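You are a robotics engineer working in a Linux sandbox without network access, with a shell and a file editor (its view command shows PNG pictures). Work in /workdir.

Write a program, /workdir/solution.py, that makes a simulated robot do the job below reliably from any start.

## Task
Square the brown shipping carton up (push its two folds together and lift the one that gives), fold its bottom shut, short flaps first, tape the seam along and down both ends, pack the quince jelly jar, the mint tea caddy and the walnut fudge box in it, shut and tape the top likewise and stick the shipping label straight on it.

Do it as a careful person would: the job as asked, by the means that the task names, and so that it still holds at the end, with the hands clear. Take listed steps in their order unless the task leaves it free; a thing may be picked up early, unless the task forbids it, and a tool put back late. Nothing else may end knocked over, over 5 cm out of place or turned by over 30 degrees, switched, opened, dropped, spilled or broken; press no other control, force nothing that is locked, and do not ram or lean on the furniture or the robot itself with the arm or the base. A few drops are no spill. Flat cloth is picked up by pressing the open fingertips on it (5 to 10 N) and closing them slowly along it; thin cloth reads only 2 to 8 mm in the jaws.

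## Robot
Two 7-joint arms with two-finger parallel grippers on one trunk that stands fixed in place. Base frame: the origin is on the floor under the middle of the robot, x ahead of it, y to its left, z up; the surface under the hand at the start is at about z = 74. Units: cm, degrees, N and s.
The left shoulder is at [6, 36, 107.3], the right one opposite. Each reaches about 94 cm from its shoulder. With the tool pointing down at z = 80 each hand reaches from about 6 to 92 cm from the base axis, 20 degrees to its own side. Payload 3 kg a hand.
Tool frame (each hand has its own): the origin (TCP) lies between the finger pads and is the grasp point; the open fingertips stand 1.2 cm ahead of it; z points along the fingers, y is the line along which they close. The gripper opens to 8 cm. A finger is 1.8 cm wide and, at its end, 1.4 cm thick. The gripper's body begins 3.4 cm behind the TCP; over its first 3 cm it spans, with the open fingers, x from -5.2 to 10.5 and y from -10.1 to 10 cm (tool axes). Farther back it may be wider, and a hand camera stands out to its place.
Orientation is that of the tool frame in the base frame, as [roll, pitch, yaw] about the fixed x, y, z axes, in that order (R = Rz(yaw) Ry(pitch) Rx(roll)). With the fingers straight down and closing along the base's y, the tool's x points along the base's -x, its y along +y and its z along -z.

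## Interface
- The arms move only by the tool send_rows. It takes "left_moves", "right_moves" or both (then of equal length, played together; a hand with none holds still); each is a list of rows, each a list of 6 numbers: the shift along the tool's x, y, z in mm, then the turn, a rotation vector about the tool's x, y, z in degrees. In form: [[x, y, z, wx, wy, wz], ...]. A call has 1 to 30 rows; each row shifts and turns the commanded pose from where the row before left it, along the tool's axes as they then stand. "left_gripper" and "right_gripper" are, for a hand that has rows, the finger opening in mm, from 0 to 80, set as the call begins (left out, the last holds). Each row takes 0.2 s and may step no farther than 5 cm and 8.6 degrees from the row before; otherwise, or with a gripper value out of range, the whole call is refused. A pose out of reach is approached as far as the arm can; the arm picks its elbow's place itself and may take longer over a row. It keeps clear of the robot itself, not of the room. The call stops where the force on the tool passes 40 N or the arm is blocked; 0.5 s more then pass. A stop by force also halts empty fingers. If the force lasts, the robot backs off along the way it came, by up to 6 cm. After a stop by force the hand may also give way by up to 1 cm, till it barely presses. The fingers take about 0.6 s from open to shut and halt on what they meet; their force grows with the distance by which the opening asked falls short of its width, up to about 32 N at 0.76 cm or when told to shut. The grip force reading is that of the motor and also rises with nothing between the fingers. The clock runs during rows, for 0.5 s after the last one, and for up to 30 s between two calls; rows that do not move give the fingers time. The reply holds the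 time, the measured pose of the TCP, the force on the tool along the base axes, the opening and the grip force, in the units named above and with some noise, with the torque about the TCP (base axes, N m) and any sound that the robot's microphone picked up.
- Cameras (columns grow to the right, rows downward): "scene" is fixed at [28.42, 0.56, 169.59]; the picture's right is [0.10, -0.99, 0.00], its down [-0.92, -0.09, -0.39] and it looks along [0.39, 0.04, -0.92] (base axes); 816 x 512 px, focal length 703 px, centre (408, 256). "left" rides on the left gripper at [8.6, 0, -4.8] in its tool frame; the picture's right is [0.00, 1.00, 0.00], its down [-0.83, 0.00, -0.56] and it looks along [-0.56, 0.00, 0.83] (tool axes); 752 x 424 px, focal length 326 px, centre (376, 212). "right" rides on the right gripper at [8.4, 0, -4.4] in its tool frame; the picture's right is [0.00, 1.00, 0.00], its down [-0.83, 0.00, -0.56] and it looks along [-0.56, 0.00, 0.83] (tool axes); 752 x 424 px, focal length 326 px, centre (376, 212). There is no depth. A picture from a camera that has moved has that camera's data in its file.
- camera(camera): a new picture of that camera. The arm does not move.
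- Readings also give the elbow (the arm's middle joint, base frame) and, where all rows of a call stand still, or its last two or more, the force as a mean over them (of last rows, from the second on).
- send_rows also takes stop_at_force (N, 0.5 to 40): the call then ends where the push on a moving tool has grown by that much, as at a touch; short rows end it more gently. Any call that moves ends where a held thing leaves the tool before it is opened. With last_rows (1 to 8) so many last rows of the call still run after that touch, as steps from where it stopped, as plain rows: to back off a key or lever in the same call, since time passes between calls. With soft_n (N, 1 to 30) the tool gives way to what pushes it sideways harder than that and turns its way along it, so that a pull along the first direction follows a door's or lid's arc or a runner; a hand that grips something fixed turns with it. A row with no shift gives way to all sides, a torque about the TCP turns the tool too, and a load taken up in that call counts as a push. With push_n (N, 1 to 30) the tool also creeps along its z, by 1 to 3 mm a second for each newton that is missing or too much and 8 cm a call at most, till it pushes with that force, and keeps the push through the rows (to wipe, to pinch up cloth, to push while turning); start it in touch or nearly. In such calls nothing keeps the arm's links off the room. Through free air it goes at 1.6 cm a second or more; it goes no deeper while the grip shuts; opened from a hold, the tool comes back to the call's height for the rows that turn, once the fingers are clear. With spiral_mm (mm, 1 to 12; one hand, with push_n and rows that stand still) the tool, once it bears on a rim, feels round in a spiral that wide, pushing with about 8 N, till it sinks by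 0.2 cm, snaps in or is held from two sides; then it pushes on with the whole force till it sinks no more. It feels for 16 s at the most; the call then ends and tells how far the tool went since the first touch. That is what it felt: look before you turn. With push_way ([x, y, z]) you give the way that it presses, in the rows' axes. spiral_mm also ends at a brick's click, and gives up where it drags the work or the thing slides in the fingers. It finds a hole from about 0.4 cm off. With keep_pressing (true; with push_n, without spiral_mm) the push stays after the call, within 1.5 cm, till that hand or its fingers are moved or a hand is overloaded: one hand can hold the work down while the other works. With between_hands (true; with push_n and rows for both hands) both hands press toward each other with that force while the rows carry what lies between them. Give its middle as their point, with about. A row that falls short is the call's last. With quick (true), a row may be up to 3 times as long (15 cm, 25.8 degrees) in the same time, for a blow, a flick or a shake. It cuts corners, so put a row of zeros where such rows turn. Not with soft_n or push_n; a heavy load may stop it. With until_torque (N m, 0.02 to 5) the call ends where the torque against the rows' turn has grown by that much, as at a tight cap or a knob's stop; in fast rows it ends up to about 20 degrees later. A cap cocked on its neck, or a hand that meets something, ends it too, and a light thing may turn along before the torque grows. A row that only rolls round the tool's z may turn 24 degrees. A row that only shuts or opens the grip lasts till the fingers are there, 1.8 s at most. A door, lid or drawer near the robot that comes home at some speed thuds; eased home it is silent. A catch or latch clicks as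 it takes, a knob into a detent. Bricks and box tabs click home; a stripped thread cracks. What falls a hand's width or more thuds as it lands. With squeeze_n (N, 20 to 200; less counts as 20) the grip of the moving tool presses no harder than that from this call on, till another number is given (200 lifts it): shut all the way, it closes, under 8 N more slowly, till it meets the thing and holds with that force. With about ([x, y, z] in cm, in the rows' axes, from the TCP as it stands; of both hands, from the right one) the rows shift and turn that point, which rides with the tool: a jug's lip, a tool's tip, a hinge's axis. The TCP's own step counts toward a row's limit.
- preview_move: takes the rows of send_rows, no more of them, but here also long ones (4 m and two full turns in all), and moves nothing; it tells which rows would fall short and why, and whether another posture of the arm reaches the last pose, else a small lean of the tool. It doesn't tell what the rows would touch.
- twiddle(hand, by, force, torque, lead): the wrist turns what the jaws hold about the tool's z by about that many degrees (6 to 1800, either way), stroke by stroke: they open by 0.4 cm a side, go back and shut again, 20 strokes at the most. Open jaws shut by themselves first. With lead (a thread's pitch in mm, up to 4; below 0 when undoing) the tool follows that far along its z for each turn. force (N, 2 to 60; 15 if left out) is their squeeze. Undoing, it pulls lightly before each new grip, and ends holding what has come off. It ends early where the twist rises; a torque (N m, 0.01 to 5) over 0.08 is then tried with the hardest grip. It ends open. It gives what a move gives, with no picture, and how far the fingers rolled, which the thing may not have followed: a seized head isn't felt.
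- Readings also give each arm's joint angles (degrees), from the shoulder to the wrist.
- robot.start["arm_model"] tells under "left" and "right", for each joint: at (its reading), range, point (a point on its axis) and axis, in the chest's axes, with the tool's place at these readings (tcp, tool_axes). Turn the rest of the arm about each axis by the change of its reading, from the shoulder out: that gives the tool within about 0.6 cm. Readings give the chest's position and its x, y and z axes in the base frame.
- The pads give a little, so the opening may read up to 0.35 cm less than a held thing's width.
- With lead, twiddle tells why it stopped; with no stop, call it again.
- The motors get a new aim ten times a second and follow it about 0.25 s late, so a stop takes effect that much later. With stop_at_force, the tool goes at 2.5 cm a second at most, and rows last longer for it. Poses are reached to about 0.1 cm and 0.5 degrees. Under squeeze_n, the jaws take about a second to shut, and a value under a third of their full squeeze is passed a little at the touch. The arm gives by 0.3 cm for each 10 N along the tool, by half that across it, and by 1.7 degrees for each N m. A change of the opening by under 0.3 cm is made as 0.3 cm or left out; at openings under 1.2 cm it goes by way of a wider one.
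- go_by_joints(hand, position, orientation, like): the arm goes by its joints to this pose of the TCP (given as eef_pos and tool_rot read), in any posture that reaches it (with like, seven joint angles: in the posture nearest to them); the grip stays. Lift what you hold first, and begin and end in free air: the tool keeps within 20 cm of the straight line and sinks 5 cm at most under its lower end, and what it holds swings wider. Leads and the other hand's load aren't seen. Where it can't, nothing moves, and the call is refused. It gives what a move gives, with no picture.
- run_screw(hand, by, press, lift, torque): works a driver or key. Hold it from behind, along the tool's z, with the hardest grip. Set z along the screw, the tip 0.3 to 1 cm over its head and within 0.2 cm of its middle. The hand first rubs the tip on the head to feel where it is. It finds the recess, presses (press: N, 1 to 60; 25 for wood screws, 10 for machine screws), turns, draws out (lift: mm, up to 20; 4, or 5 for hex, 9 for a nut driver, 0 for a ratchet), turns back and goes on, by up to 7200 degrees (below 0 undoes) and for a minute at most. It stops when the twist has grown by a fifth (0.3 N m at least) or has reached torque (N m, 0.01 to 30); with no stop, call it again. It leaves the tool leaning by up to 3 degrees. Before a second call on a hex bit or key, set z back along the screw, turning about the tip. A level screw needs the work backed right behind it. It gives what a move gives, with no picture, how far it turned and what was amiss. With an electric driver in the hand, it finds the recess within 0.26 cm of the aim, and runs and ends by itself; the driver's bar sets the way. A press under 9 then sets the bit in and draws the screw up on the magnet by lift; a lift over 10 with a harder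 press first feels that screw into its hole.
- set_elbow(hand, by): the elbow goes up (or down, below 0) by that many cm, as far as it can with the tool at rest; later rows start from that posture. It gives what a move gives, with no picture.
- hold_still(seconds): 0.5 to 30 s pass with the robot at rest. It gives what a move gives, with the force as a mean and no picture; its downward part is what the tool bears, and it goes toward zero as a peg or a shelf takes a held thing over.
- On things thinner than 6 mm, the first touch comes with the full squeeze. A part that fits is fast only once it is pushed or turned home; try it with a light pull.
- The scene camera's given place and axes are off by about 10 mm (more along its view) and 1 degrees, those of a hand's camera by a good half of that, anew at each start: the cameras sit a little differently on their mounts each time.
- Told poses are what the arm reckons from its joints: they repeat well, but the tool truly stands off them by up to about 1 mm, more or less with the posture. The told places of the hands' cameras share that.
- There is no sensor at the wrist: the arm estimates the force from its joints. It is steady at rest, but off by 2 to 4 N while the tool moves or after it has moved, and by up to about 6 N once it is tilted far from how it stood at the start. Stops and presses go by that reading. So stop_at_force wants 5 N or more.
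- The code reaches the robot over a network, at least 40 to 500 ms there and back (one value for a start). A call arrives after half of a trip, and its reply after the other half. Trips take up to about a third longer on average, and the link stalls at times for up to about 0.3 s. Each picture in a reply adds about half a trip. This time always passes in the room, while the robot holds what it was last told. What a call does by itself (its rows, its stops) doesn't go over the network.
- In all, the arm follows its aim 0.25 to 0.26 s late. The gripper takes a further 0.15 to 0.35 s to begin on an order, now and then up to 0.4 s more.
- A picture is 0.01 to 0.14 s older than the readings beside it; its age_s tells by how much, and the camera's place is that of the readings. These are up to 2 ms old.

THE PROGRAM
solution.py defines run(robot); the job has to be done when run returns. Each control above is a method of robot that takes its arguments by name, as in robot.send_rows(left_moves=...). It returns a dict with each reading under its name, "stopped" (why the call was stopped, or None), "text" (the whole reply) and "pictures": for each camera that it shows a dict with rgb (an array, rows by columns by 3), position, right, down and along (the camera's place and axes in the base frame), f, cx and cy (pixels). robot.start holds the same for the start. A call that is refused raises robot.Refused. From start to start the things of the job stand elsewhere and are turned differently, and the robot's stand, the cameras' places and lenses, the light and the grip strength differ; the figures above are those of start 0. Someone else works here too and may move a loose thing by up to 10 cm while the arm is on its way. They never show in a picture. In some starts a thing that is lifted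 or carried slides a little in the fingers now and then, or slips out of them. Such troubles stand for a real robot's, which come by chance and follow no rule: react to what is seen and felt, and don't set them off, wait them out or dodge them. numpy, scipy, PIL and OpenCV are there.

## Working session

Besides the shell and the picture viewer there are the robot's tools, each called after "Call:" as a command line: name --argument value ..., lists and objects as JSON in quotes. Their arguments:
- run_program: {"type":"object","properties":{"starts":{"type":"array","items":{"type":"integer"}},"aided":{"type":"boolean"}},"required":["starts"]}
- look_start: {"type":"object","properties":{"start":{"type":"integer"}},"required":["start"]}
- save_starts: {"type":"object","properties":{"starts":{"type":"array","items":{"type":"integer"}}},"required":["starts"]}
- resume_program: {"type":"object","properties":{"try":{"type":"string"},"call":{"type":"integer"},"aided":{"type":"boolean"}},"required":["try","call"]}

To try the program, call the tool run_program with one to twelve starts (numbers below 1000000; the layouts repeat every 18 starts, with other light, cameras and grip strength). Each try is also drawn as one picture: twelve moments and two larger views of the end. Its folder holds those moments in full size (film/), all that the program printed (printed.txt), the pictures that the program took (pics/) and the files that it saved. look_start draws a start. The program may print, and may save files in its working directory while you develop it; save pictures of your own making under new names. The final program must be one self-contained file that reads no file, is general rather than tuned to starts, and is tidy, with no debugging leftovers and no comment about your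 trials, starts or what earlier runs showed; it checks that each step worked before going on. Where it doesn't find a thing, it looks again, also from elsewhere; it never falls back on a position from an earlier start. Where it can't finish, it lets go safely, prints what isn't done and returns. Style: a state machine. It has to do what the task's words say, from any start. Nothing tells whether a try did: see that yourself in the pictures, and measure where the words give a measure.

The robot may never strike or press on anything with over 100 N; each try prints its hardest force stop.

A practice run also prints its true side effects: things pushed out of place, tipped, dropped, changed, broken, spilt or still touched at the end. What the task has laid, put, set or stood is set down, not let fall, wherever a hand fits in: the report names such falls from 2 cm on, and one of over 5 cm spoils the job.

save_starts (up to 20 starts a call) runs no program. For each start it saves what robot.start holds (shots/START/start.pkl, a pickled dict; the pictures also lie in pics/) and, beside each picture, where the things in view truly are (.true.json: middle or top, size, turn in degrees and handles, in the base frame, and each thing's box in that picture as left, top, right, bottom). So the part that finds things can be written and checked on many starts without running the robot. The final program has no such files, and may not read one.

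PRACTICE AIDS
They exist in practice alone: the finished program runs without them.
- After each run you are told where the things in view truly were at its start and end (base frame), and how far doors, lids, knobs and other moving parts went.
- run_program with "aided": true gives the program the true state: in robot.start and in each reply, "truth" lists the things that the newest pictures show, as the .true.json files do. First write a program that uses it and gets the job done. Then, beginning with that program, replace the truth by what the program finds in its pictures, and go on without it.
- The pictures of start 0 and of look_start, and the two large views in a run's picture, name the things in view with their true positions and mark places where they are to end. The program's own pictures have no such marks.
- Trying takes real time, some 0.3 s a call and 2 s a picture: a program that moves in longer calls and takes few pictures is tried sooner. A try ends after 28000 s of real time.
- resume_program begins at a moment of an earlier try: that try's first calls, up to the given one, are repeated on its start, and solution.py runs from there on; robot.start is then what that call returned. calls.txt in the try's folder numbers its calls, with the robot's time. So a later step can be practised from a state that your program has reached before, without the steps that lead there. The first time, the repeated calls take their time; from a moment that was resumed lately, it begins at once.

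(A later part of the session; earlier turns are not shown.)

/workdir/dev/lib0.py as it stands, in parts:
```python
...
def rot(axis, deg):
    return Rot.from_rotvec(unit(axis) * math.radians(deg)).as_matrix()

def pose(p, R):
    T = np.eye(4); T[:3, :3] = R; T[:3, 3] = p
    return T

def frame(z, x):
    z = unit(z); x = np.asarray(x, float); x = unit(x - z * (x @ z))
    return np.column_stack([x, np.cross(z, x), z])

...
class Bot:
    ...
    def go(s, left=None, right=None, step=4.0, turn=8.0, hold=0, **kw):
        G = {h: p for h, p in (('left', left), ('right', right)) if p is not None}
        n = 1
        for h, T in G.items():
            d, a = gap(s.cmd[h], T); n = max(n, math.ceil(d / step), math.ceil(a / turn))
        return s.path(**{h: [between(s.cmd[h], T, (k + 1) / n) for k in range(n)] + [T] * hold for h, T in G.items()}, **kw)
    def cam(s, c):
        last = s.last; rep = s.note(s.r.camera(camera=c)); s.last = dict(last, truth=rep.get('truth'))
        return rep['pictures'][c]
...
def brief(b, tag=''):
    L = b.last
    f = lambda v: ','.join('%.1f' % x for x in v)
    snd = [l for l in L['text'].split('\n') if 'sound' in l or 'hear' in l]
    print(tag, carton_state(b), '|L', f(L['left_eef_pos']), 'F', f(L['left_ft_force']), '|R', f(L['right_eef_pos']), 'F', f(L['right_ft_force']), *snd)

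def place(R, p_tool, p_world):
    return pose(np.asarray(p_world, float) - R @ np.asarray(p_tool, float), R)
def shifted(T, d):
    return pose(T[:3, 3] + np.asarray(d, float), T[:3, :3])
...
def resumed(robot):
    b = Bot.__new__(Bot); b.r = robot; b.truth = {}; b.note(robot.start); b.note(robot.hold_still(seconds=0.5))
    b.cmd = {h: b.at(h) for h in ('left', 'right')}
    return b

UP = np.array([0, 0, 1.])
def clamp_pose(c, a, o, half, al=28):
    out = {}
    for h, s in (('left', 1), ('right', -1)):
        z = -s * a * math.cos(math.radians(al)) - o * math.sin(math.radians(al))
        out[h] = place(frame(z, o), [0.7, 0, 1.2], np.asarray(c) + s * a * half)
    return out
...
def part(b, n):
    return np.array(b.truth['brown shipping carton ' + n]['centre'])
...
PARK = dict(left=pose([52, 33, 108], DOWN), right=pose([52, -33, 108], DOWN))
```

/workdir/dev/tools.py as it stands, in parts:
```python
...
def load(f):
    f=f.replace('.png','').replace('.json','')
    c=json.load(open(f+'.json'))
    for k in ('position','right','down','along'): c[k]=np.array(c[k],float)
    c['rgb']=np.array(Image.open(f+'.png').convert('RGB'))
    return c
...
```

```bash
cd /workdir; ls; ls dev runs | head -100; cat dev/lib0.py
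```

```text
dev
pics
runs
shots
solution.py
start0
tmp
dev:
e1.py
e2.py
e3.py
e4.py
e5.py
e6.py
e7.py
e8.py
f1.py
f2.py
f3.py
f4.py
f5.py
f6.py
f7.py
f8.py
g1.py
g2.py
kin.py
lib0.py
s1.py
s2.py
s3.py
s4.py
tools.py

runs:
002_start1
003_start0
004_start6
005_start14
006_start14
007_start6
008_start6
009_start6
010_start6
011_start6
012_start6
013_start6
014_start0
015_start0
016_start0
017_start0
018_start6
019_start6
020_start6
021_start0
022_start6
023_start0
024_start0
025_start0
026_start0
027_start0
028_start0
029_start0
030_start0
031_start0
032_start0
033_start0
import math
import numpy as np
import cv2
from scipy.spatial.transform import Rotation as Rot

def unit(v):
    v = np.asarray(v, float)
    return v / np.linalg.norm(v)

def rot(axis, deg):
    return Rot.from_rotvec(unit(axis) * math.radians(deg)).as_matrix()

def pose(p, R):
    T = np.eye(4); T[:3, :3] = R; T[:3, 3] = p
    return T

def frame(z, x):
    z = unit(z); x = np.asarray(x, float); x = unit(x - z * (x @ z))
    return np.column_stack([x, np.cross(z, x), z])

DOWN = frame([0, 0, -1], [-1, 0, 0])

def between(A, B, s):
    w = Rot.from_matrix(A[:3, :3].T @ B[:3, :3]).as_rotvec()
    return pose(A[:3, 3] + s * (B[:3, 3] - A[:3, 3]), A[:3, :3] @ Rot.from_rotvec(w * s).as_matrix())

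def gap(A, B):
    return (np.linalg.norm(A[:3, 3] - B[:3, 3]),
            math.degrees(Rot.from_matrix(A[:3, :3].T @ B[:3, :3]).magnitude()))

def row(A, B):
    d = A[:3, :3].T @ (B[:3, 3] - A[:3, 3]) * 10
    w = np.degrees(Rot.from_matrix(A[:3, :3].T @ B[:3, :3]).as_rotvec())
    return [float(v) for v in (*d, *w)]

class Bot:
    def __init__(s, robot):
        s.r = robot; s.last = robot.start; s.truth = {}
        s.note(robot.start)
        s.cmd = {h: s.at(h) for h in ('left', 'right')}
    def note(s, rep):
        s.last = rep
        for t in rep.get('truth', []) or []:
            if isinstance(t, dict): s.truth[t['name']] = t
        return rep
    def at(s, h):
        return pose(s.last[h + '_eef_pos'], Rot.from_euler('xyz', s.last[h + '_tool_rot'], degrees=True).as_matrix())
    def path(s, left=None, right=None, lg=None, rg=None, **kw):
        P = {h: p for h, p in (('left', left), ('right', right)) if p is not None}
        n = max(len(p) for p in P.values())
        for h in P: P[h] = list(P[h]) + [P[h][-1]] * (n - len(P[h]))
        for i in range(0, n, 30):
            a = dict(kw)
            for h, p in P.items():
                q = [s.cmd[h]] + p[i:i + 30]
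                a[h + '_moves'] = [row(q[k], q[k + 1]) for k in range(len(q) - 1)]
                s.cmd[h] = q[-1]
            if lg is not None: a['left_gripper'] = lg
            if rg is not None: a['right_gripper'] = rg
            rep = s.note(s.r.send_rows(**a))
            if rep['stopped']:
                'changed by' in rep['stopped'] or print('STOP', rep['stopped'][:75])
                for h in P: s.cmd[h] = s.at(h)
                break
            if any(gap(s.cmd[h], s.at(h))[0] > 3.5 for h in P) or 'short' in rep['text']:
                print('SHORT', rep['text'][:300])
                for h in P: s.cmd[h] = s.at(h)
                break
        return rep
    def go(s, left=None, right=None, step=4.0, turn=8.0, hold=0, **kw):
        G = {h: p for h, p in (('left', left), ('right', right)) if p is not None}
        n = 1
        for h, T in G.items():
            d, a = gap(s.cmd[h], T); n = max(n, math.ceil(d / step), math.ceil(a / turn))
        return s.path(**{h: [between(s.cmd[h], T, (k + 1) / n) for k in range(n)] + [T] * hold for h, T in G.items()}, **kw)
    def cam(s, c):
        last = s.last; rep = s.note(s.r.camera(camera=c)); s.last = dict(last, truth=rep.get('truth'))
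        return rep['pictures'][c]
    def show(s, tag=''):
        L = s.last
        print(tag, 't', L['t'], *[f"| {h[0]} {L[h+'_eef_pos']} {L[h+'_tool_rot']} F{L[h+'_ft_force']} w{L[h+'_grip_width']} q{L[h+'_joint angles']}" for h in ('left', 'right')])

def cam_pose(eye, target, up_hint):
    """Tool pose that puts the hand camera at eye, looking at target."""
    a = unit(np.subtract(target, eye))
    d = np.asarray(up_hint, float); d = unit(d - a * (d @ a))
    Rc = np.column_stack([np.cross(d, a), d, a])
    Rt = np.column_stack([[0, 1, 0], unit([-0.827, 0, -0.562]), unit([-0.562, 0, 0.827])])
    R = Rc @ Rt.T
    return pose(np.asarray(eye) - R @ np.array([8.5, 0, -4.6]), R)


ORDER = ['right wall', 'back wall', 'left wall'] + [f'{w} {e} flap' for e in ('bottom', 'top') for w in ('left', 'right', 'front', 'back')]
def carton_state(b):
    T = {t['name']: t for t in b.last.get('truth', [])}
    c = T.get('brown shipping carton')
    s = f"C{c['centre']} y{c['yaw']:g} t{c['tilt']}".replace(', ', ',') if c else 'C?'
    v = [('%d' % T['brown shipping carton ' + n]['now']) if 'brown shipping carton ' + n in T else '-' for n in ORDER]
    return s + ' W ' + ','.join(v[:3]) + ' B ' + ','.join(v[3:7]) + ' T ' + ','.join(v[7:])

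def brief(b, tag=''):
    L = b.last
    f = lambda v: ','.join('%.1f' % x for x in v)
    snd = [l for l in L['text'].split('\n') if 'sound' in l or 'hear' in l]
    print(tag, carton_state(b), '|L', f(L['left_eef_pos']), 'F', f(L['left_ft_force']), '|R', f(L['right_eef_pos']), 'F', f(L['right_ft_force']), *snd)

def place(R, p_tool, p_world):
    return pose(np.asarray(p_world, float) - R @ np.asarray(p_tool, float), R)
def shifted(T, d):
    return pose(T[:3, 3] + np.asarray(d, float), T[:3, :3])
def ang(b, n='left wall'):
    return b.truth['brown shipping carton ' + n]['now']

def gun_state(b):
    g = b.truth.get('red tape gun')
    return {k: v for k, v in g.items() if k not in ('name', 'size')} if g else None
def others(b):
    return [t for t in b.last.get('truth', []) if 'tape' in t['name'] and 'gun' not in t['name']]

def resumed(robot):
    b = Bot.__new__(Bot); b.r = robot; b.truth = {}; b.note(robot.start); b.note(robot.hold_still(seconds=0.5))
    b.cmd = {h: b.at(h) for h in ('left', 'right')}
    return b

UP = np.array([0, 0, 1.])
def clamp_pose(c, a, o, half, al=28):
    out = {}
    for h, s in (('left', 1), ('right', -1)):
        z = -s * a * math.cos(math.radians(al)) - o * math.sin(math.radians(al))
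        out[h] = place(frame(z, o), [0.7, 0, 1.2], np.asarray(c) + s * a * half)
    return out
def both(P):
    return {h: [p[h] for p in P] for h in ('left', 'right')}
def look(b):
    b.cam('scene')

def part(b, n):
    return np.array(b.truth['brown shipping carton ' + n]['centre'])
def wall(b):
    T = {t['name']: t for t in b.last.get('truth', [])}
    for n, f in (('left wall', 0), ('right wall', 0), ('back wall', 1)):
        if 'brown shipping carton ' + n in T:
            v = T['brown shipping carton ' + n]['now']; return 180 - v if f else v
PARK = dict(left=pose([52, 33, 108], DOWN), right=pose([52, -33, 108], DOWN))
```

```bash
cd /workdir; cat dev/f7.py; echo ------; cat dev/s4.py; echo -----; cat dev/s1.py; echo ----; cat dev/s2.py; echo ----; cat dev/s3.py; tail -5 runs/031_start0/calls.txt
```

```text
def run(robot):
    b = resumed(robot); b.cam('scene')
    a = np.array([0.015, 1, 0]); half = 7; al = 18
    c2 = np.array([68, 2, 94.5])
    b.cmd = clamp_pose(c2, a, rot(a, -45) @ UP, half, al)
    for t, al in ((-25, 18), (-45, 18), (-25, 18), (-45, 18), (-25, 18), (-25, 8), (-15, 8), (-5, 8), (10, 8), (25, 8), (45, 8)):
        b.go(**clamp_pose(c2, a, rot(a, t) @ UP, half, al), turn=5)
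        print(t, al, wall(b), part(b, 'left wall'), [b.last[h + '_ft_force'] for h in ('left', 'right')])
        if abs(wall(b) - 90) > 15: break
    b.cam('scene')
------
def run(robot):
    b = resumed(robot); b.cam('scene')
    RL = frame([0, 0, -1], [0, -1, 0]); RR = RL
    pl = b.at('left')[:3, 3] + [0, -.2, 0]; pr = (b.at('right') @ [-.9, 0, 1.2, 1])[:3] + [0, .2, 0]
    d = np.array([5, 11.5, 0])
    for s in (.5, .75, .85, .92, 1, 1.1):
        b.go(left=pose(pl + d * s, RL), right=place(RR, [-.9, 0, 1.2], pr + d * s), step=.8); brief(b, 'shift'); print(b.last['right_wrist_torque'], b.last['right_joint angles'], b.last['right_elbow'], b.last['stopped'])
    b.cam('scene')
-----
def run(robot):
    b = Bot(robot)
    b.go(**PARK); b.cam('scene')
    c = part(b, 'back wall') + [0, 15, 0]
    p = np.array([c[0], c[1] - 8.5, 0])
    b.go(right=pose(p + [0, 0, 90], DOWN), rg=80); b.go(right=pose(p + [0, 0, 77.8], DOWN), step=2)
    b.go(right=pose(p + [0, 0, 75.5], DOWN), step=.4, stop_at_force=6)
    T = shifted(b.cmd['right'], [0, 0, -.6]); b.go(right=T)
    b.go(right=shifted(T, [-7.3, 1.7, 0]), step=.7); b.go(right=shifted(b.cmd['right'], [0, 0, 12]), step=2)
    b.go(**PARK); b.cam('scene'); brief(b, 'dragged')
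    c = part(b, 'back wall') + [0, 15, 0]
    RL = frame([0, 0, -1], [0, -1, 0]); RR = frame([0, 0, -1], [0, -1, 0])
    yl = c[1] + 11.3; yr = c[1] - 26.3
    xl = c[0]; xr = c[0] - 1
    b.go(left=pose([xl, yl + 1.3, 92], RL), right=pose([xr, yr - 1.3, 90], RR), lg=40, rg=40); b.show()
    b.go(left=pose([xl, yl + 1.3, 75.4], RL), right=pose([xr, yr - 1.3, 75.4], RR), step=1.5); brief(b, 'down')
    b.go(left=pose([xl, yl - 1.5, 75.4], RL), right=pose([xr, yr + 1.5, 75.4], RR), step=.2, stop_at_force=6); brief(b, 'push')
    y0 = b.cmd['left'][1, 3]
    b.go(right=shifted(b.cmd['right'], [0, 1.2, 0]), left=shifted(b.cmd['left'], [0, -1.2, 0]), step=.3); brief(b, 'load')
    def arc(a, pre):
        t = math.radians(a)
        return pose([xl, y0 + 1.2 - pre - 22.3 * (1 - math.cos(t)), 75.4 + 22.3 * (math.sin(t) - .035) - min(.8, (a - 2) / 30)], RL)
    for a, pre in ((3, 2.5), (5, 2.5), (7, 2.4), (10, 2.0), (16, 1.5), (24, .8), (35, .4), (45, 0), (52, 0)):
        b.go(left=arc(a, pre), step=.3 if a < 12 else .6); brief(b, 'arc %g' % a)
        if a == 7 and wall(b) < 4: return
    b.cam('scene')
----
def run(robot):
    b = resumed(robot); b.cam('scene')
    RL = frame([0, 0, -1], [0, -1, 0]); RR = RL
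    L = 22.3
    e = lambda a: np.array([0, L * math.cos(math.radians(a)), L * math.sin(math.radians(a))])
    pl = b.at('left')[:3, 3] + [0, -.2, 0]; pr = (b.at('right') @ [-.9, 0, 1.2, 1])[:3] + [0, .2, 0]
    d = np.array([5, 11.5, 0])
    b.go(left=pose(pl + d, RL), right=place(RR, [-.9, 0, 1.2], pr + d), step=.8); brief(b, 'shift')
    pl = pl + d; pr = pr + d
    b.go(right=place(rot([1, 0, 0], 22) @ RR, [-.9, 0, 1.2], pr + [0, .5, .9]), turn=4); brief(b, 'tilt')
    for a in (60, 70, 78, 85):
        b.go(left=pose(pl + e(a) - e(50.3) + [0, max(0, (a - 76) * .12), 0], RL), step=.7); brief(b, 'arc %g' % a)
    b.go(left=shifted(b.cmd['left'], [0, 0, -3]), step=.6); brief(b, 'slide')
    b.go(left=shifted(b.cmd['left'], [0, 0, -2]), step=.3, stop_at_force=8); brief(b, 'down')
    b.go(left=shifted(b.cmd['left'], [0, 0, -.4])); brief(b, 'press')
    b.go(right=shifted(b.cmd['right'], [0, -3, 1])); brief(b, 'right off')
    b.go(right=shifted(b.cmd['right'], [-3, -8, 25])); b.go(right=PARK['right']); b.cam('scene'); brief(b, 'right away')
    p0 = b.cmd['left'][:3, 3].copy(); a0 = wall(b)
    for a in (95, 105, 115, 125, 135):
        b.go(left=pose(p0 + e(a) - e(a0), RL), step=.7); brief(b, 'over %g' % a)
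    b.cam('scene')
    for a in (125, 115, 105, 95, 88):
        b.go(left=pose(p0 + e(a) - e(a0) + [0, .2, .3], RL), step=.8); brief(b, 'back %g' % a)
    b.go(left=shifted(b.cmd['left'], [0, 2, 1]), step=.5); b.go(left=shifted(b.cmd['left'], [0, 3, 7])); b.go(**PARK); b.cam('scene'); brief(b, 'free')
----
def run(robot):
    b = resumed(robot); b.cam('scene')
    RL = frame([0, 0, -1], [0, -1, 0])
    b.note(robot.hold_still(seconds=10)); brief(b, 'held')
    e = lambda a: np.array([0, 22.3 * math.cos(math.radians(a)), 22.3 * math.sin(math.radians(a))])
    p0 = np.array([62.8, 18.1, 97.1])
    for a in (125, 105, 88):
        b.go(left=pose(p0 + e(a) - e(88) + [0, .2, .3], RL), step=.8)
    b.go(left=shifted(b.cmd['left'], [0, 2, 1]), step=.5); b.go(left=shifted(b.cmd['left'], [0, 3, 7])); b.go(**PARK); b.cam('scene'); brief(b, 'free')
    b.note(robot.hold_still(seconds=10)); brief(b, 'later')
97 152.4 s send_rows
98 153.5 s send_rows
99 154.9 s send_rows
100 156.2 s send_rows
101 156.3 s camera
```

View /workdir/start0/pics/000_scene.png

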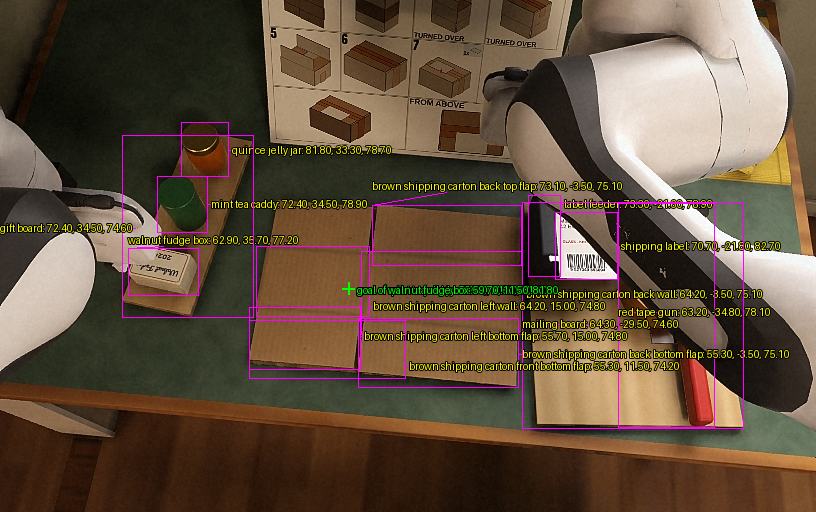

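```bash
cd /workdir; python3 -c "
import json
d=json.load(open('shots/0/pics/000_scene.true.json'))
for t in d['things']: print(json.dumps(t))
"; cat dev/kin.py; cat dev/g1.py; cat dev/g2.py; ls runs/031_start0 runs/031_start0/pics
```

```text
{"name": "brown shipping carton", "centre": [64.2, 11.5, 74.2], "size": [22.0, 10.1, 0.4], "yaw": -90.0, "tilt": 0, "foot_top_z": [74.0, 74.3]}
{"name": "quince jelly jar", "centre": [81.8, 33.3, 78.7], "size": [5.4, 5.4, 7.1], "yaw": 83.0, "tilt": 0, "foot_top_z": [75.2, 82.3], "box": [181, 122, 228, 176]}
{"name": "brown shipping carton inside", "top": [59.7, 11.5, 81.8], "size": [20.8, 13.8], "yaw": -90.0}
{"name": "mint tea caddy", "centre": [72.4, 34.5, 78.9], "size": [5.2, 5.2, 7.5], "yaw": 83.0, "tilt": 0, "foot_top_z": [75.2, 82.7], "box": [157, 176, 207, 232]}
{"name": "walnut fudge box", "centre": [62.9, 35.7, 77.2], "size": [7.5, 4.6, 4.0], "yaw": 83.0, "tilt": 0, "foot_top_z": [75.2, 79.2], "box": [128, 248, 198, 295]}
{"name": "shipping label", "centre": [70.7, -21.8, 82.7], "size": [7.6, 11.4, 0.0], "yaw": -86.0, "tilt": 0, "foot_top_z": [82.6, 82.8], "box": [555, 212, 617, 279]}
{"name": "label feeder", "centre": [73.3, -21.6, 78.9], "size": [12.0, 11.8, 7.5], "yaw": -86.0, "tilt": 0, "foot_top_z": [75.2, 82.7], "box": [528, 195, 560, 276]}
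{"name": "brown shipping carton back wall", "centre": [64.2, -3.5, 75.1], "moves": "turns", "axis": [-1.0, 0.0, 0.0], "pivot": [64.2, -14.5, 74.9], "now": 178.0, "shut_open": [90.0, 0.0], "box": [361, 251, 522, 334]}
{"name": "brown shipping carton back top flap", "centre": [73.1, -3.5, 75.1], "handles": [[76.1, -3.5, 75.1]], "moves": "turns", "axis": [0.0, 1.0, 0.0], "pivot": [69.3, -3.5, 75.1], "now": 0.0, "shut_open": [90.0, 0.0], "box": [372, 205, 521, 265]}
{"name": "red tape gun", "centre": [63.2, -34.8, 78.1], "size": [30.7, 12.5, 5.8], "yaw": 4.0, "tilt": 0, "foot_top_z": [75.2, 81.0], "handles": [[54.0, -37.2, 78.1]], "box": [618, 203, 714, 427]}
{"name": "brown shipping carton back bottom flap", "centre": [55.3, -3.5, 75.1], "handles": [[52.3, -7.1, 75.1]], "moves": "turns", "axis": [0.0, -1.0, 0.0], "pivot": [59.1, -3.5, 75.1], "now": 0.0, "shut_open": [90.0, 0.0], "box": [358, 318, 518, 387]}
{"name": "mailing board", "centre": [64.3, -29.5, 74.6], "size": [27.5, 33.0, 1.2], "yaw": -86.0, "tilt": 0, "foot_top_z": [74.0, 75.2], "box": [522, 202, 743, 428]}
{"name": "brown shipping carton left bottom flap", "centre": [55.7, 15.0, 74.8], "handles": [[52.7, 12.6, 74.9]], "moves": "turns", "axis": [0.0, -1.0, 0.03], "pivot": [59.5, 15.0, 74.8], "now": 0.0, "shut_open": [90.0, 0.0], "box": [249, 307, 360, 369]}
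{"name": "gift board", "centre": [72.4, 34.5, 74.6], "size": [10.0, 29.0, 1.2], "yaw": 83.0, "tilt": 0, "foot_top_z": [74.0, 75.2], "box": [122, 135, 253, 317]}
{"name": "brown shipping carton left wall", "centre": [64.2, 15.0, 74.8], "moves": "turns", "axis": [-1.0, 0.0, 0.0], "pivot": [64.2, 7.5, 74.9], "now": 2.0, "shut_open": [90.0, 0.0], "box": [256, 246, 369, 316]}
{"name": "brown shipping carton front bottom flap", "centre": [55.3, 11.5, 74.2], "handles": [[52.3, 15.1, 74.2]], "moves": "turns", "axis": [0.0, 1.0, 0.0], "pivot": [59.1, 11.5, 74.2], "now": 0.0, "shut_open": [90.0, 0.0], "box": [249, 320, 405, 378]}
import pickle, math, numpy as np
from scipy.spatial.transform import Rotation as Rot
exec(open('/workdir/dev/lib0.py').read())
_d = pickle.load(open('/workdir/shots/0/start.pkl', 'rb'))
CHEST = np.array(_d['chest position'])
def _rod(a, t):
    K = np.array([[0, -a[2], a[1]], [a[2], 0, -a[0]], [-a[1], a[0], 0]])
    return np.eye(3) + math.sin(t) * K + (1 - math.cos(t)) * K @ K
class Arm:
    def __init__(s, h):
        m = _d['arm_model'][h]; s.h = h
        s.q0 = np.array(m['at']); s.rng = np.array(m['range'])
        s.P = np.array(m['point']) + CHEST; s.A = np.array([unit(a) for a in m['axis']])
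        U, _, V = np.linalg.svd(np.array(m['tool_axes']).T)
        s.T0 = pose(np.array(m['tcp']) + CHEST, U @ V)
    def fk(s, q):
        R = np.eye(3); t = np.zeros(3); P = []; A = []
        for i in range(7):
            P.append(R @ s.P[i] + t); A.append(R @ s.A[i])
            Ri = _rod(s.A[i], math.radians(q[i] - s.q0[i]))
            t = R @ (s.P[i] - Ri @ s.P[i]) + t; R = R @ Ri
        return pose(R @ s.T0[:3, 3] + t, R @ s.T0[:3, :3]), np.array(P), np.array(A)
    def ik(s, T, q, it=80, pull=0.0):
        q = np.array(q, float); mid = s.rng.mean(1); half = (s.rng[:, 1] - s.rng[:, 0]) / 2
        for k in range(it):
            F, P, A = s.fk(q)
            e = np.r_[(T[:3, 3] - F[:3, 3]) / 30, Rot.from_matrix(T[:3, :3] @ F[:3, :3].T).as_rotvec()]
            if np.linalg.norm(e) < 1e-3 and (k > 10 or not pull): break
            J = np.vstack([np.cross(A, F[:3, 3] - P).T / 30, A.T])
            W = np.ones(7)
            for _ in range(2):
                Jw = J * W; Ji = Jw.T @ np.linalg.inv(Jw @ Jw.T + 1e-4 * np.eye(6))
                x = (q - mid) / half
                dq = W * (Ji @ e + (np.eye(7) - Ji @ Jw) @ (-pull * x ** 9))
                dq = np.degrees(dq); dq *= min(1, 15 / (np.abs(dq).max() + 1e-9))
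                bad = (q + dq < s.rng[:, 0]) | (q + dq > s.rng[:, 1])
                if not bad.any(): break
                W[bad] = 0.02
            q = np.clip(q + dq, s.rng[:, 0], s.rng[:, 1])
        F = s.fk(q)[0]
        return q, gap(F, T)
    def track(s, Ts, q, pull=0.2):
        out = []; T0 = s.fk(q)[0]
        for T in Ts:
            d, a = gap(T0, T); n = max(1, math.ceil(d / 4), math.ceil(a / 8))
            for k in range(n): q, e = s.ik(between(T0, T, (k + 1) / n), q, 25, pull)
            out.append((q, e)); T0 = T
        return out
    def margin(s, q): return np.minimum(q - s.rng[:, 0], s.rng[:, 1] - q).min()
LA, RA = Arm('left'), Arm('right')
ROLLER = np.array([-18.0, -3.0, 0.0])
def run(robot):
    b = Bot(robot)
    g = b.truth['red tape gun']; a = math.radians(g['yaw'])
    u = np.array([math.cos(a), math.sin(a), 0]); v = np.array([-u[1], u[0], 0])
    p = np.array(g['centre']) - 5.2 * u - 1.75 * v; p[2] = 78.2
    R = frame([0, 0, -1], -u)
    b.go(right=pose(p + [0, 0, 12], R), left=pose([55, 30, 105], DOWN), rg=50)
    b.go(right=pose(p, R), step=1.5); b.cam('right')
    b.go(right=pose(p, R), hold=4, rg=0); print(b.last['right_grip_width'], b.last['right_gripper_force'], b.last['right_ft_force'], gun_state(b))
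    b.go(right=pose(p + [0, 0, 3], R), step=.5, hold=3); print(b.last['right_ft_force'], b.last['right_wrist_torque'], gun_state(b))
    b.go(right=pose(p + [0, 0, 24], R), step=2, hold=3); print(b.last['right_ft_force'], b.last['right_wrist_torque'], gun_state(b))
    b.cam('right')
    b.go(right=pose([62, -15, 104], frame([0, 1, 0], [-1, 0, 0])), turn=5); b.show()
    b.go(right=pose([68, 0, 100], frame([0, 1, 0], [0, 0, 1])), turn=5, hold=3); b.show(); print(gun_state(b))
    b.go(left=cam_pose([62, 22, 90], [66, 0, 80], [0, -1, 0])); b.show()
    b.cam('left'); b.cam('scene'); b.cam('right')
ROLLER = np.array([-19.4, -2.9, 0])
def st(b, tag):
    L = b.last
    print(tag, 'R', L['right_eef_pos'], 'F', L['right_ft_force'], 'T', L['right_wrist_torque'], 'C', carton_state(b)[:26], [l for l in L['text'].split('\n') if 'sound' in l or 'hear' in l], others(b))
def run(robot):
    b = resumed(robot)
    R0 = frame([0, 1, 0], [0, 0, 1])
    b.go(left=pose([55, 30, 105], DOWN))
    for y, n in ((8, 0), (1, 25), (-6, -30)):
        R = rot([0, 1, 0], n) @ R0
        b.go(right=place(R, ROLLER, [72, y, 80]), hold=2); st(b, 'above')
        b.go(right=place(R, ROLLER, [72, y, 74]), step=.4, stop_at_force=6); st(b, 'touch')
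        T = shifted(b.cmd['right'], [0, 0, -.9])
        b.go(right=T, hold=3); st(b, 'press')
        b.go(right=shifted(T, [-12, 0, 0]), step=.5); st(b, 'pull')
        b.go(right=shifted(T, [-12, 0, 4]), step=.5); st(b, 'lift')
        b.cam('scene')
    b.go(right=shifted(T, [-12, -15, 15]), step=2); st(b, 'away')
    b.cam('scene')
runs/031_start0:
calls.txt
film
film.png
pics
printed.txt
solution.py

runs/031_start0/pics:
117_scene.json
117_scene.png
130_scene.json
130_scene.png
```

```bash
cd /workdir; cat > dev/h1.py <<'E'
def run(robot):
    b = resumed(robot); b.cam('scene')
    a = np.array([0.015, 1, 0]); half = 7
    c2 = np.array([68, 2, 94.5]); o = rot(a, 45) @ UP
    b.cmd = clamp_pose(c2, a, o, half, 8)
    for dz in (-4, -7.5, -8.3, -8.8, -9.2):
        b.go(**clamp_pose(c2 + [0, 0, dz], a, o, half, 8), step=.8); b.cam('scene'); brief(b, 'dz %g' % dz)
    b.go(**clamp_pose(c2 + [0, 0, dz], a, o, 10, 8), step=.5); b.cam('scene'); brief(b, 'open')
    b.go(**clamp_pose(c2 + [0, 0, dz+3], a, o, 18, 8), step=2)
    b.go(left=shifted(b.cmd['left'], [0, 5, 15]), right=shifted(b.cmd['right'], [0, -5, 15]))
    b.go(**PARK); b.cam('scene'); brief(b, 'free')
    for t in b.last['truth']:
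        if 'carton' in t['name']: print({k: v for k, v in t.items() if k not in ('box', 'moves')})
E
cat dev/lib0.py dev/h1.py > solution.py
```

```text
(no output)
```

Call:
resume_program --try "runs/031_start0" --call 101 --aided true

```text
start 0: the program ran to its end; ended at 175 s after 18 calls; force stops 5, the hardest at 57 N; side effects: pc tools was pushed out of place; picture: runs/034_start0/film.png
truly, at the start (base frame, cm): brown shipping carton middle [64.2, 11.5, 74.2], turned -90.0 degrees; quince jelly jar middle [81.8, 33.3, 78.7], turned 83.0 degrees; brown shipping carton inside top [59.7, 11.5, 81.8], turned -90.0 degrees; mint tea caddy middle [72.4, 34.5, 78.9], turned 83.0 degrees; walnut fudge box middle [62.9, 35.7, 77.2], turned 83.0 degrees; shipping label middle [70.7, -21.8, 82.7], turned -86.0 degrees; label feeder middle [73.3, -21.6, 78.9], turned -86.0 degrees; brown shipping carton back wall middle [64.2, -3.5, 75.1], turned to 178.0 degrees (shut 90.0, open 0.0); brown shipping carton back top flap middle [73.1, -3.5, 75.1], turned to 0.0 degrees (shut 90.0, open 0.0); red tape gun middle [63.2, -34.8, 78.1], turned 4.0 degrees; brown shipping carton back bottom flap middle [55.3, -3.5, 75.1], turned to 0.0 degrees (shut 90.0, open 0.0); mailing board middle [64.3, -29.5, 74.6], turned -86.0 degrees; brown shipping carton left bottom flap middle [55.7, 15.0, 74.8], turned to 0.0 degrees (shut 90.0, open 0.0); gift board middle [72.4, 34.5, 74.6], turned 83.0 degrees; brown shipping carton left wall middle [64.2, 15.0, 74.8], turned to 2.0 degrees (shut 90.0, open 0.0); brown shipping carton front bottom flap middle [55.3, 11.5, 74.2], turned to 0.0 degrees (shut 90.0, open 0.0)
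truly, at the end (base frame, cm): brown shipping carton middle [65.5, 10.5, 86.6], turned 178.0 degrees; quince jelly jar middle [81.8, 33.3, 78.7], turned 83.0 degrees; brown shipping carton inside top [65.3, 2.8, 91.1], turned 178.0 degrees; mint tea caddy middle [72.3, 34.5, 78.9], turned 83.0 degrees; walnut fudge box middle [62.9, 35.7, 77.2], turned 83.0 degrees; shipping label middle [69.8, -30.2, 82.7], turned -90.0 degrees; brown shipping carton front bottom flap middle [65.5, 10.5, 95.5], turned to 0.0 degrees (shut 90.0, open 0.0); brown shipping carton right bottom flap middle [53.9, 3.1, 95.1], turned to 0.1 degrees (shut 90.0, open 0.0); red tape gun middle [61.4, -42.6, 78.1], turned 0.0 degrees; brown shipping carton back bottom flap middle [64.7, -4.9, 95.5], turned to 0.0 degrees (shut 90.0, open 0.0); mailing board middle [62.9, -37.4, 74.6], turned -90.0 degrees; label feeder middle [72.4, -30.2, 78.9], turned -90.0 degrees; brown shipping carton right wall middle [53.9, 3.1, 86.6], turned to 88.3 degrees (shut 90.0, open 0.0); brown shipping carton back wall middle [64.7, -4.9, 86.6], turned to 91.7 degrees (shut 90.0, open 0.0); gift board middle [72.4, 34.5, 74.6], turned 83.0 degrees; brown shipping carton front top flap middle [65.5, 10.4, 77.8], turned to 1.0 degrees (shut 90.0, open 0.0)
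truly, parts that move: brown shipping carton back wall turns from 90 (shut) to 0 (open) degrees: 178 at the start, 88.3 to 178 on the way, 91.7 at the end; brown shipping carton back top flap turns from 90 (shut) to 0 (open) degrees: 0 at the start, -0.7 to 0 on the way, -0.7 at the end; brown shipping carton back bottom flap turns from 90 (shut) to 0 (open) degrees: 0 at the start, 0 to 0 on the way, 0 at the end; brown shipping carton left bottom flap turns from 90 (shut) to 0 (open) degrees: 0 at the start, 0 to 0 on the way, 0 at the end; brown shipping carton left wall turns from 90 (shut) to 0 (open) degrees: 2 at the start, 2 to 91.7 on the way, 88.3 at the end; brown shipping carton front bottom flap turns from 90 (shut) to 0 (open) degrees: 0 at the start, 0 to 0 on the way, 0 at the end; brown shipping carton front top flap turns from 90 (shut) to 0 (open) degrees: 0.1 at the start, 0.1 to 1 on the way, 1 at the end; brown shipping carton left top flap turns from 90 (shut) to 0 (open) degrees: 0 at the start, 0 to 0 on the way, 0 at the end
] y179 t89 W 88,91,88 B 0,0,0,0 T 0,-,0,0 |L 68.1,11.6,87.7 F -2.7,4.4,-5.6 |R 67.7,-7.0,89.0 F 2.3,-2.2,2.5
STOP stopped in row 4 (right hand): the force on the tool passed its limit at 51
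dz -8.3 C[65.6,10.3,86.6] y179 t89 W 88,91,88 B 0,0,0,0 T 0,-,1,0 |L 68.0,11.7,86.8 F -2.1,2.9,-4.6 |R 67.8,-6.9,88.7 F 2.8,-0.9,2.2
STOP stopped in row 4 (right hand): the force on the tool passed its limit at 53
dz -8.8 C[65.6,10.3,86.7] y178 t90 W 88,91,88 B 0,0,0,0 T 0,-,0,0 |L 68.2,11.7,86.6 F -1.0,4.4,-3.7 |R 67.9,-6.9,88.5 F 2.4,0.0,3.3
STOP stopped in row 4 (right hand): the force on the tool passed its limit at 57
dz -9.2 C[65.6,10.3,86.7] y178 t90 W 88,91,88 B 0,0,0,0 T 0,-,1,0 |L 68.4,11.8,86.4 F -2.0,7.1,-4.0 |R 68.0,-6.8,88.3 F 1.4,-2.0,2.4
STOP stopped in row 6 (right hand): the force on the tool passed its limit at 47
open C[65.5,10.5,86.6] y178 t90 W 88,91,88 B 0,-,0,0 T 0,-,1,0 |L 68.0,12.4,85.8 F -1.4,1.5,-4.0 |R 67.8,-7.2,88.1 F 1.5,0.3,0.8
free C[65.5,10.5,86.6] y178 t90 W 88,91,- B -,0,0,0 T -,-,1,- |L 52.0,33.1,107.9 F -0.5,0.0,1.2 |R 52.4,-33.3,107.8 F 0.3,0.5,0.6
{'name': 'brown shipping carton', 'centre': [65.5, 10.5, 86.6], 'size': [22.0, 10.1, 0.4], 'yaw': 178.0, 'tilt': 90, 'foot_top_z': [81.6, 91.7]}
{'name': 'brown shipping carton inside', 'top': [65.3, 2.8, 91.1], 'size': [20.8, 13.8], 'yaw': 178.0}
{'name': 'brown shipping carton front bottom flap', 'centre': [65.5, 10.5, 95.5], 'handles': [[69.1, 10.4, 98.5]], 'axis': [1.0, -0.03, 0.0], 'pivot': [65.5, 10.5, 91.7], 'now': 0.0, 'shut_open': [90.0, 0.0]}
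{'name': 'brown shipping carton right bottom flap', 'centre': [53.9, 3.1, 95.1], 'handles': [[54.1, 5.5, 98.1]], 'axis': [0.06, 1.0, 0.0], 'pivot': [53.9, 3.1, 91.3], 'now': 0.1, 'shut_open': [90.0, 0.0]}
{'name': 'brown shipping carton back bottom flap', 'centre': [64.7, -4.9, 95.5], 'handles': [[61.1, -4.8, 98.5]], 'axis': [-1.0, 0.03, 0.0], 'pivot': [64.7, -4.9, 91.7], 'now': 0.0, 'shut_open': [90.0, 0.0]}
{'name': 'brown shipping carton right wall', 'centre': [53.9, 3.1, 86.6], 'axis': [0.0, 0.0, 1.0], 'pivot': [54.5, 10.6, 86.6], 'now': 88.3, 'shut_open': [90.0, 0.0]}
{'name': 'brown shipping carton back wall', 'centre': [64.7, -4.9, 86.6], 'axis': [0.0, 0.0, 1.0], 'pivot': [53.7, -4.4, 86.6], 'now': 91.7, 'shut_open': [90.0, 0.0]}
{'name': 'brown shipping carton front top flap', 'centre': [65.5, 10.4, 77.8], 'handles': [[65.5, 10.4, 74.8]], 'axis': [-1.0, 0.03, 0.0], 'pivot': [65.5, 10.5, 81.6], 'now': 1.0, 'shut_open': [90.0, 0.0]}
```

```bash
cd /workdir; tail -2 runs/034_start0/calls.txt; cat >> dev/lib0.py <<'E'

def cframe(b):
    """Carton frame from truth (standing): origin at wall-height centre, x along seam (far), y left, z up."""
    f = np.array(b.truth['brown shipping carton']['centre']); k = part(b, 'back wall')
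    yaw = math.radians(b.truth['brown shipping carton']['yaw'])
    ex = np.array([math.cos(yaw), math.sin(yaw), 0]); ex *= np.sign(ex[0])
    return pose((f + k) / 2, np.column_stack([ex, np.cross(UP, ex), UP]))
E
cat > dev/h2.py <<'E'
def run(robot):
    b = resumed(robot); b.cam('scene')
    C = cframe(b); print(C[:3, 3])
    # left hand: near short flap; inner finger is the one toward +x
    R = frame([0, 0, -1], [-0.3, 1, 0])
    s = np.sign(R[0, 1]); tip = [0, s * 5.4, 1.2]
    def L(x, z, y=0): return C @ place(R, tip, [x, y, z])
    b.go(left=L(-13, 22), lg=80); b.go(left=L(-13, 11), step=2); b.cam('scene'); brief(b, 'ready')
    for x in (-11, -10, -9, -8):
        b.go(left=L(x, 11), step=.5, hold=3); b.cam('scene'); brief(b, 'x %g' % x)
    b.go(left=L(-13, 11), step=1); b.cam('scene'); brief(b, 'back')
E
cat dev/lib0.py dev/h2.py > solution.py
```

```text
118 175.0 s send_rows
119 175.0 s camera
```

Call:
resume_program --try "runs/034_start0" --call 119 --aided true

```text
start 0: the program ran to its end; ended at 191 s after 15 calls; force stops 5, the hardest at 57 N; side effects: pc tools was pushed out of place; picture: runs/035_start0/film.png
truly, at the start (base frame, cm): brown shipping carton middle [64.2, 11.5, 74.2], turned -90.0 degrees; quince jelly jar middle [81.8, 33.3, 78.7], turned 83.0 degrees; brown shipping carton inside top [59.7, 11.5, 81.8], turned -90.0 degrees; mint tea caddy middle [72.4, 34.5, 78.9], turned 83.0 degrees; walnut fudge box middle [62.9, 35.7, 77.2], turned 83.0 degrees; shipping label middle [70.7, -21.8, 82.7], turned -86.0 degrees; label feeder middle [73.3, -21.6, 78.9], turned -86.0 degrees; brown shipping carton back wall middle [64.2, -3.5, 75.1], turned to 178.0 degrees (shut 90.0, open 0.0);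 brown shipping carton back top flap middle [73.1, -3.5, 75.1], turned to 0.0 degrees (shut 90.0, open 0.0); red tape gun middle [63.2, -34.8, 78.1], turned 4.0 degrees; brown shipping carton back bottom flap middle [55.3, -3.5, 75.1], turned to 0.0 degrees (shut 90.0, open 0.0); mailing board middle [64.3, -29.5, 74.6], turned -86.0 degrees; brown shipping carton left bottom flap middle [55.7, 15.0, 74.8], turned to 0.0 degrees (shut 90.0, open 0.0); gift board middle [72.4, 34.5, 74.6], turned 83.0 degrees; brown shipping carton left wall middle [64.2, 15.0, 74.8], turned to 2.0 degrees (shut 90.0, open 0.0); brown shipping carton front bottom flap middle [55.3, 11.5, 74.2], turned to 0.0 degrees (shut 90.0, open 0.0)
truly, at the end (base frame, cm): brown shipping carton middle [68.9, 10.4, 86.6], turned 179.0 degrees; quince jelly jar middle [81.8, 33.3, 78.7], turned 83.0 degrees; brown shipping carton inside top [68.8, 2.8, 91.1], turned 179.0 degrees; mint tea caddy middle [72.3, 34.5, 78.9], turned 83.0 degrees; walnut fudge box middle [62.9, 35.7, 77.2], turned 83.0 degrees; shipping label middle [69.8, -30.2, 82.7], turned -90.0 degrees; brown shipping carton right bottom flap middle [57.4, 3.0, 95.1], turned to 1.1 degrees (shut 90.0, open 0.0); brown shipping carton right wall middle [57.4, 2.9, 86.6], turned to 88.0 degrees (shut 90.0, open 0.0); brown shipping carton back bottom flap middle [68.2, -4.9, 95.5], turned to 0.0 degrees (shut 90.0, open 0.0); brown shipping carton right top flap middle [57.4, 3.0, 78.2], turned to 0.2 degrees (shut 90.0, open 0.0); brown shipping carton front bottom flap middle [68.9, 10.4, 95.5], turned to 0.0 degrees (shut 90.0, open 0.0); brown shipping carton back wall middle [68.2, -4.9, 86.6], turned to 92.0 degrees (shut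 90.0, open 0.0); brown shipping carton back top flap middle [68.2, -5.0, 77.8], turned to -0.7 degrees (shut 90.0, open 0.0); brown shipping carton front top flap middle [68.9, 10.4, 77.8], turned to 1.0 degrees (shut 90.0, open 0.0); red tape gun middle [61.4, -42.6, 78.1], turned 0.0 degrees; brown shipping carton left bottom flap middle [79.7, 2.6, 95.1], turned to 0.0 degrees (shut 90.0, open 0.0)
truly, parts that move: brown shipping carton back wall turns from 90 (shut) to 0 (open) degrees: 178 at the start, 88.3 to 178 on the way, 92 at the end; brown shipping carton back top flap turns from 90 (shut) to 0 (open) degrees: 0 at the start, -0.7 to 0 on the way, -0.7 at the end; brown shipping carton back bottom flap turns from 90 (shut) to 0 (open) degrees: 0 at the start, 0 to 0 on the way, 0 at the end; brown shipping carton left bottom flap turns from 90 (shut) to 0 (open) degrees: 0 at the start, 0 to 0 on the way, 0 at the end; brown shipping carton left wall turns from 90 (shut) to 0 (open) degrees: 2 at the start, 2 to 91.7 on the way, 88 at the end; brown shipping carton front bottom flap turns from 90 (shut) to 0 (open) degrees: 0 at the start, 0 to 0 on the way, 0 at the end; brown shipping carton front top flap turns from 90 (shut) to 0 (open) degrees: 0.1 at the start, 0.1 to 1 on the way, 1 at the end; brown shipping carton left top flap turns from 90 (shut) to 0 (open) degrees: 0 at the start, 0 to 0 on the way, 0 at the end
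[65.1  2.8 86.6]
ready C[65.5,10.5,86.6] y178 t90 W 88,91,88 B 0,0,0,0 T -,0,1,0 |L 46.8,2.0,98.8 F 0.0,0.1,0.1 |R 52.4,-33.3,107.8 F -0.9,1.4,1.6
x -11 C[66.0,10.5,86.6] y178 t90 W 88,91,88 B 0,0,0,0 T -,0,1,0 |L 48.8,1.9,98.8 F -1.5,0.6,0.6 |R 52.4,-33.3,107.8 F -0.5,0.7,1.5
x -10 C[67.0,10.5,86.6] y179 t90 W 88,91,88 B 0,0,0,0 T -,0,1,0 |L 49.8,1.9,98.8 F -0.6,-0.1,0.4 |R 52.4,-33.4,107.8 F -0.6,0.8,1.6
x -9 C[68.0,10.5,86.6] y179 t90 W 88,91,88 B 0,0,0,0 T -,0,1,0 |L 50.8,1.9,98.8 F -0.7,0.6,-0.2 |R 52.4,-33.3,107.8 F -0.4,0.6,1.4
x -8 C[68.9,10.4,86.6] y179 t90 W 88,92,88 B 0,1,0,0 T -,0,1,0 |L 51.7,1.8,98.8 F -1.2,1.1,-0.7 |R 52.4,-33.3,107.8 F -0.5,0.7,1.5
back C[68.9,10.4,86.6] y179 t90 W 88,92,- B 0,1,0,0 T -,-,1,0 |L 46.7,2.0,98.9 F -0.4,0.9,0.9 |R 52.4,-33.3,107.8 F -0.5,0.9,1.2
```

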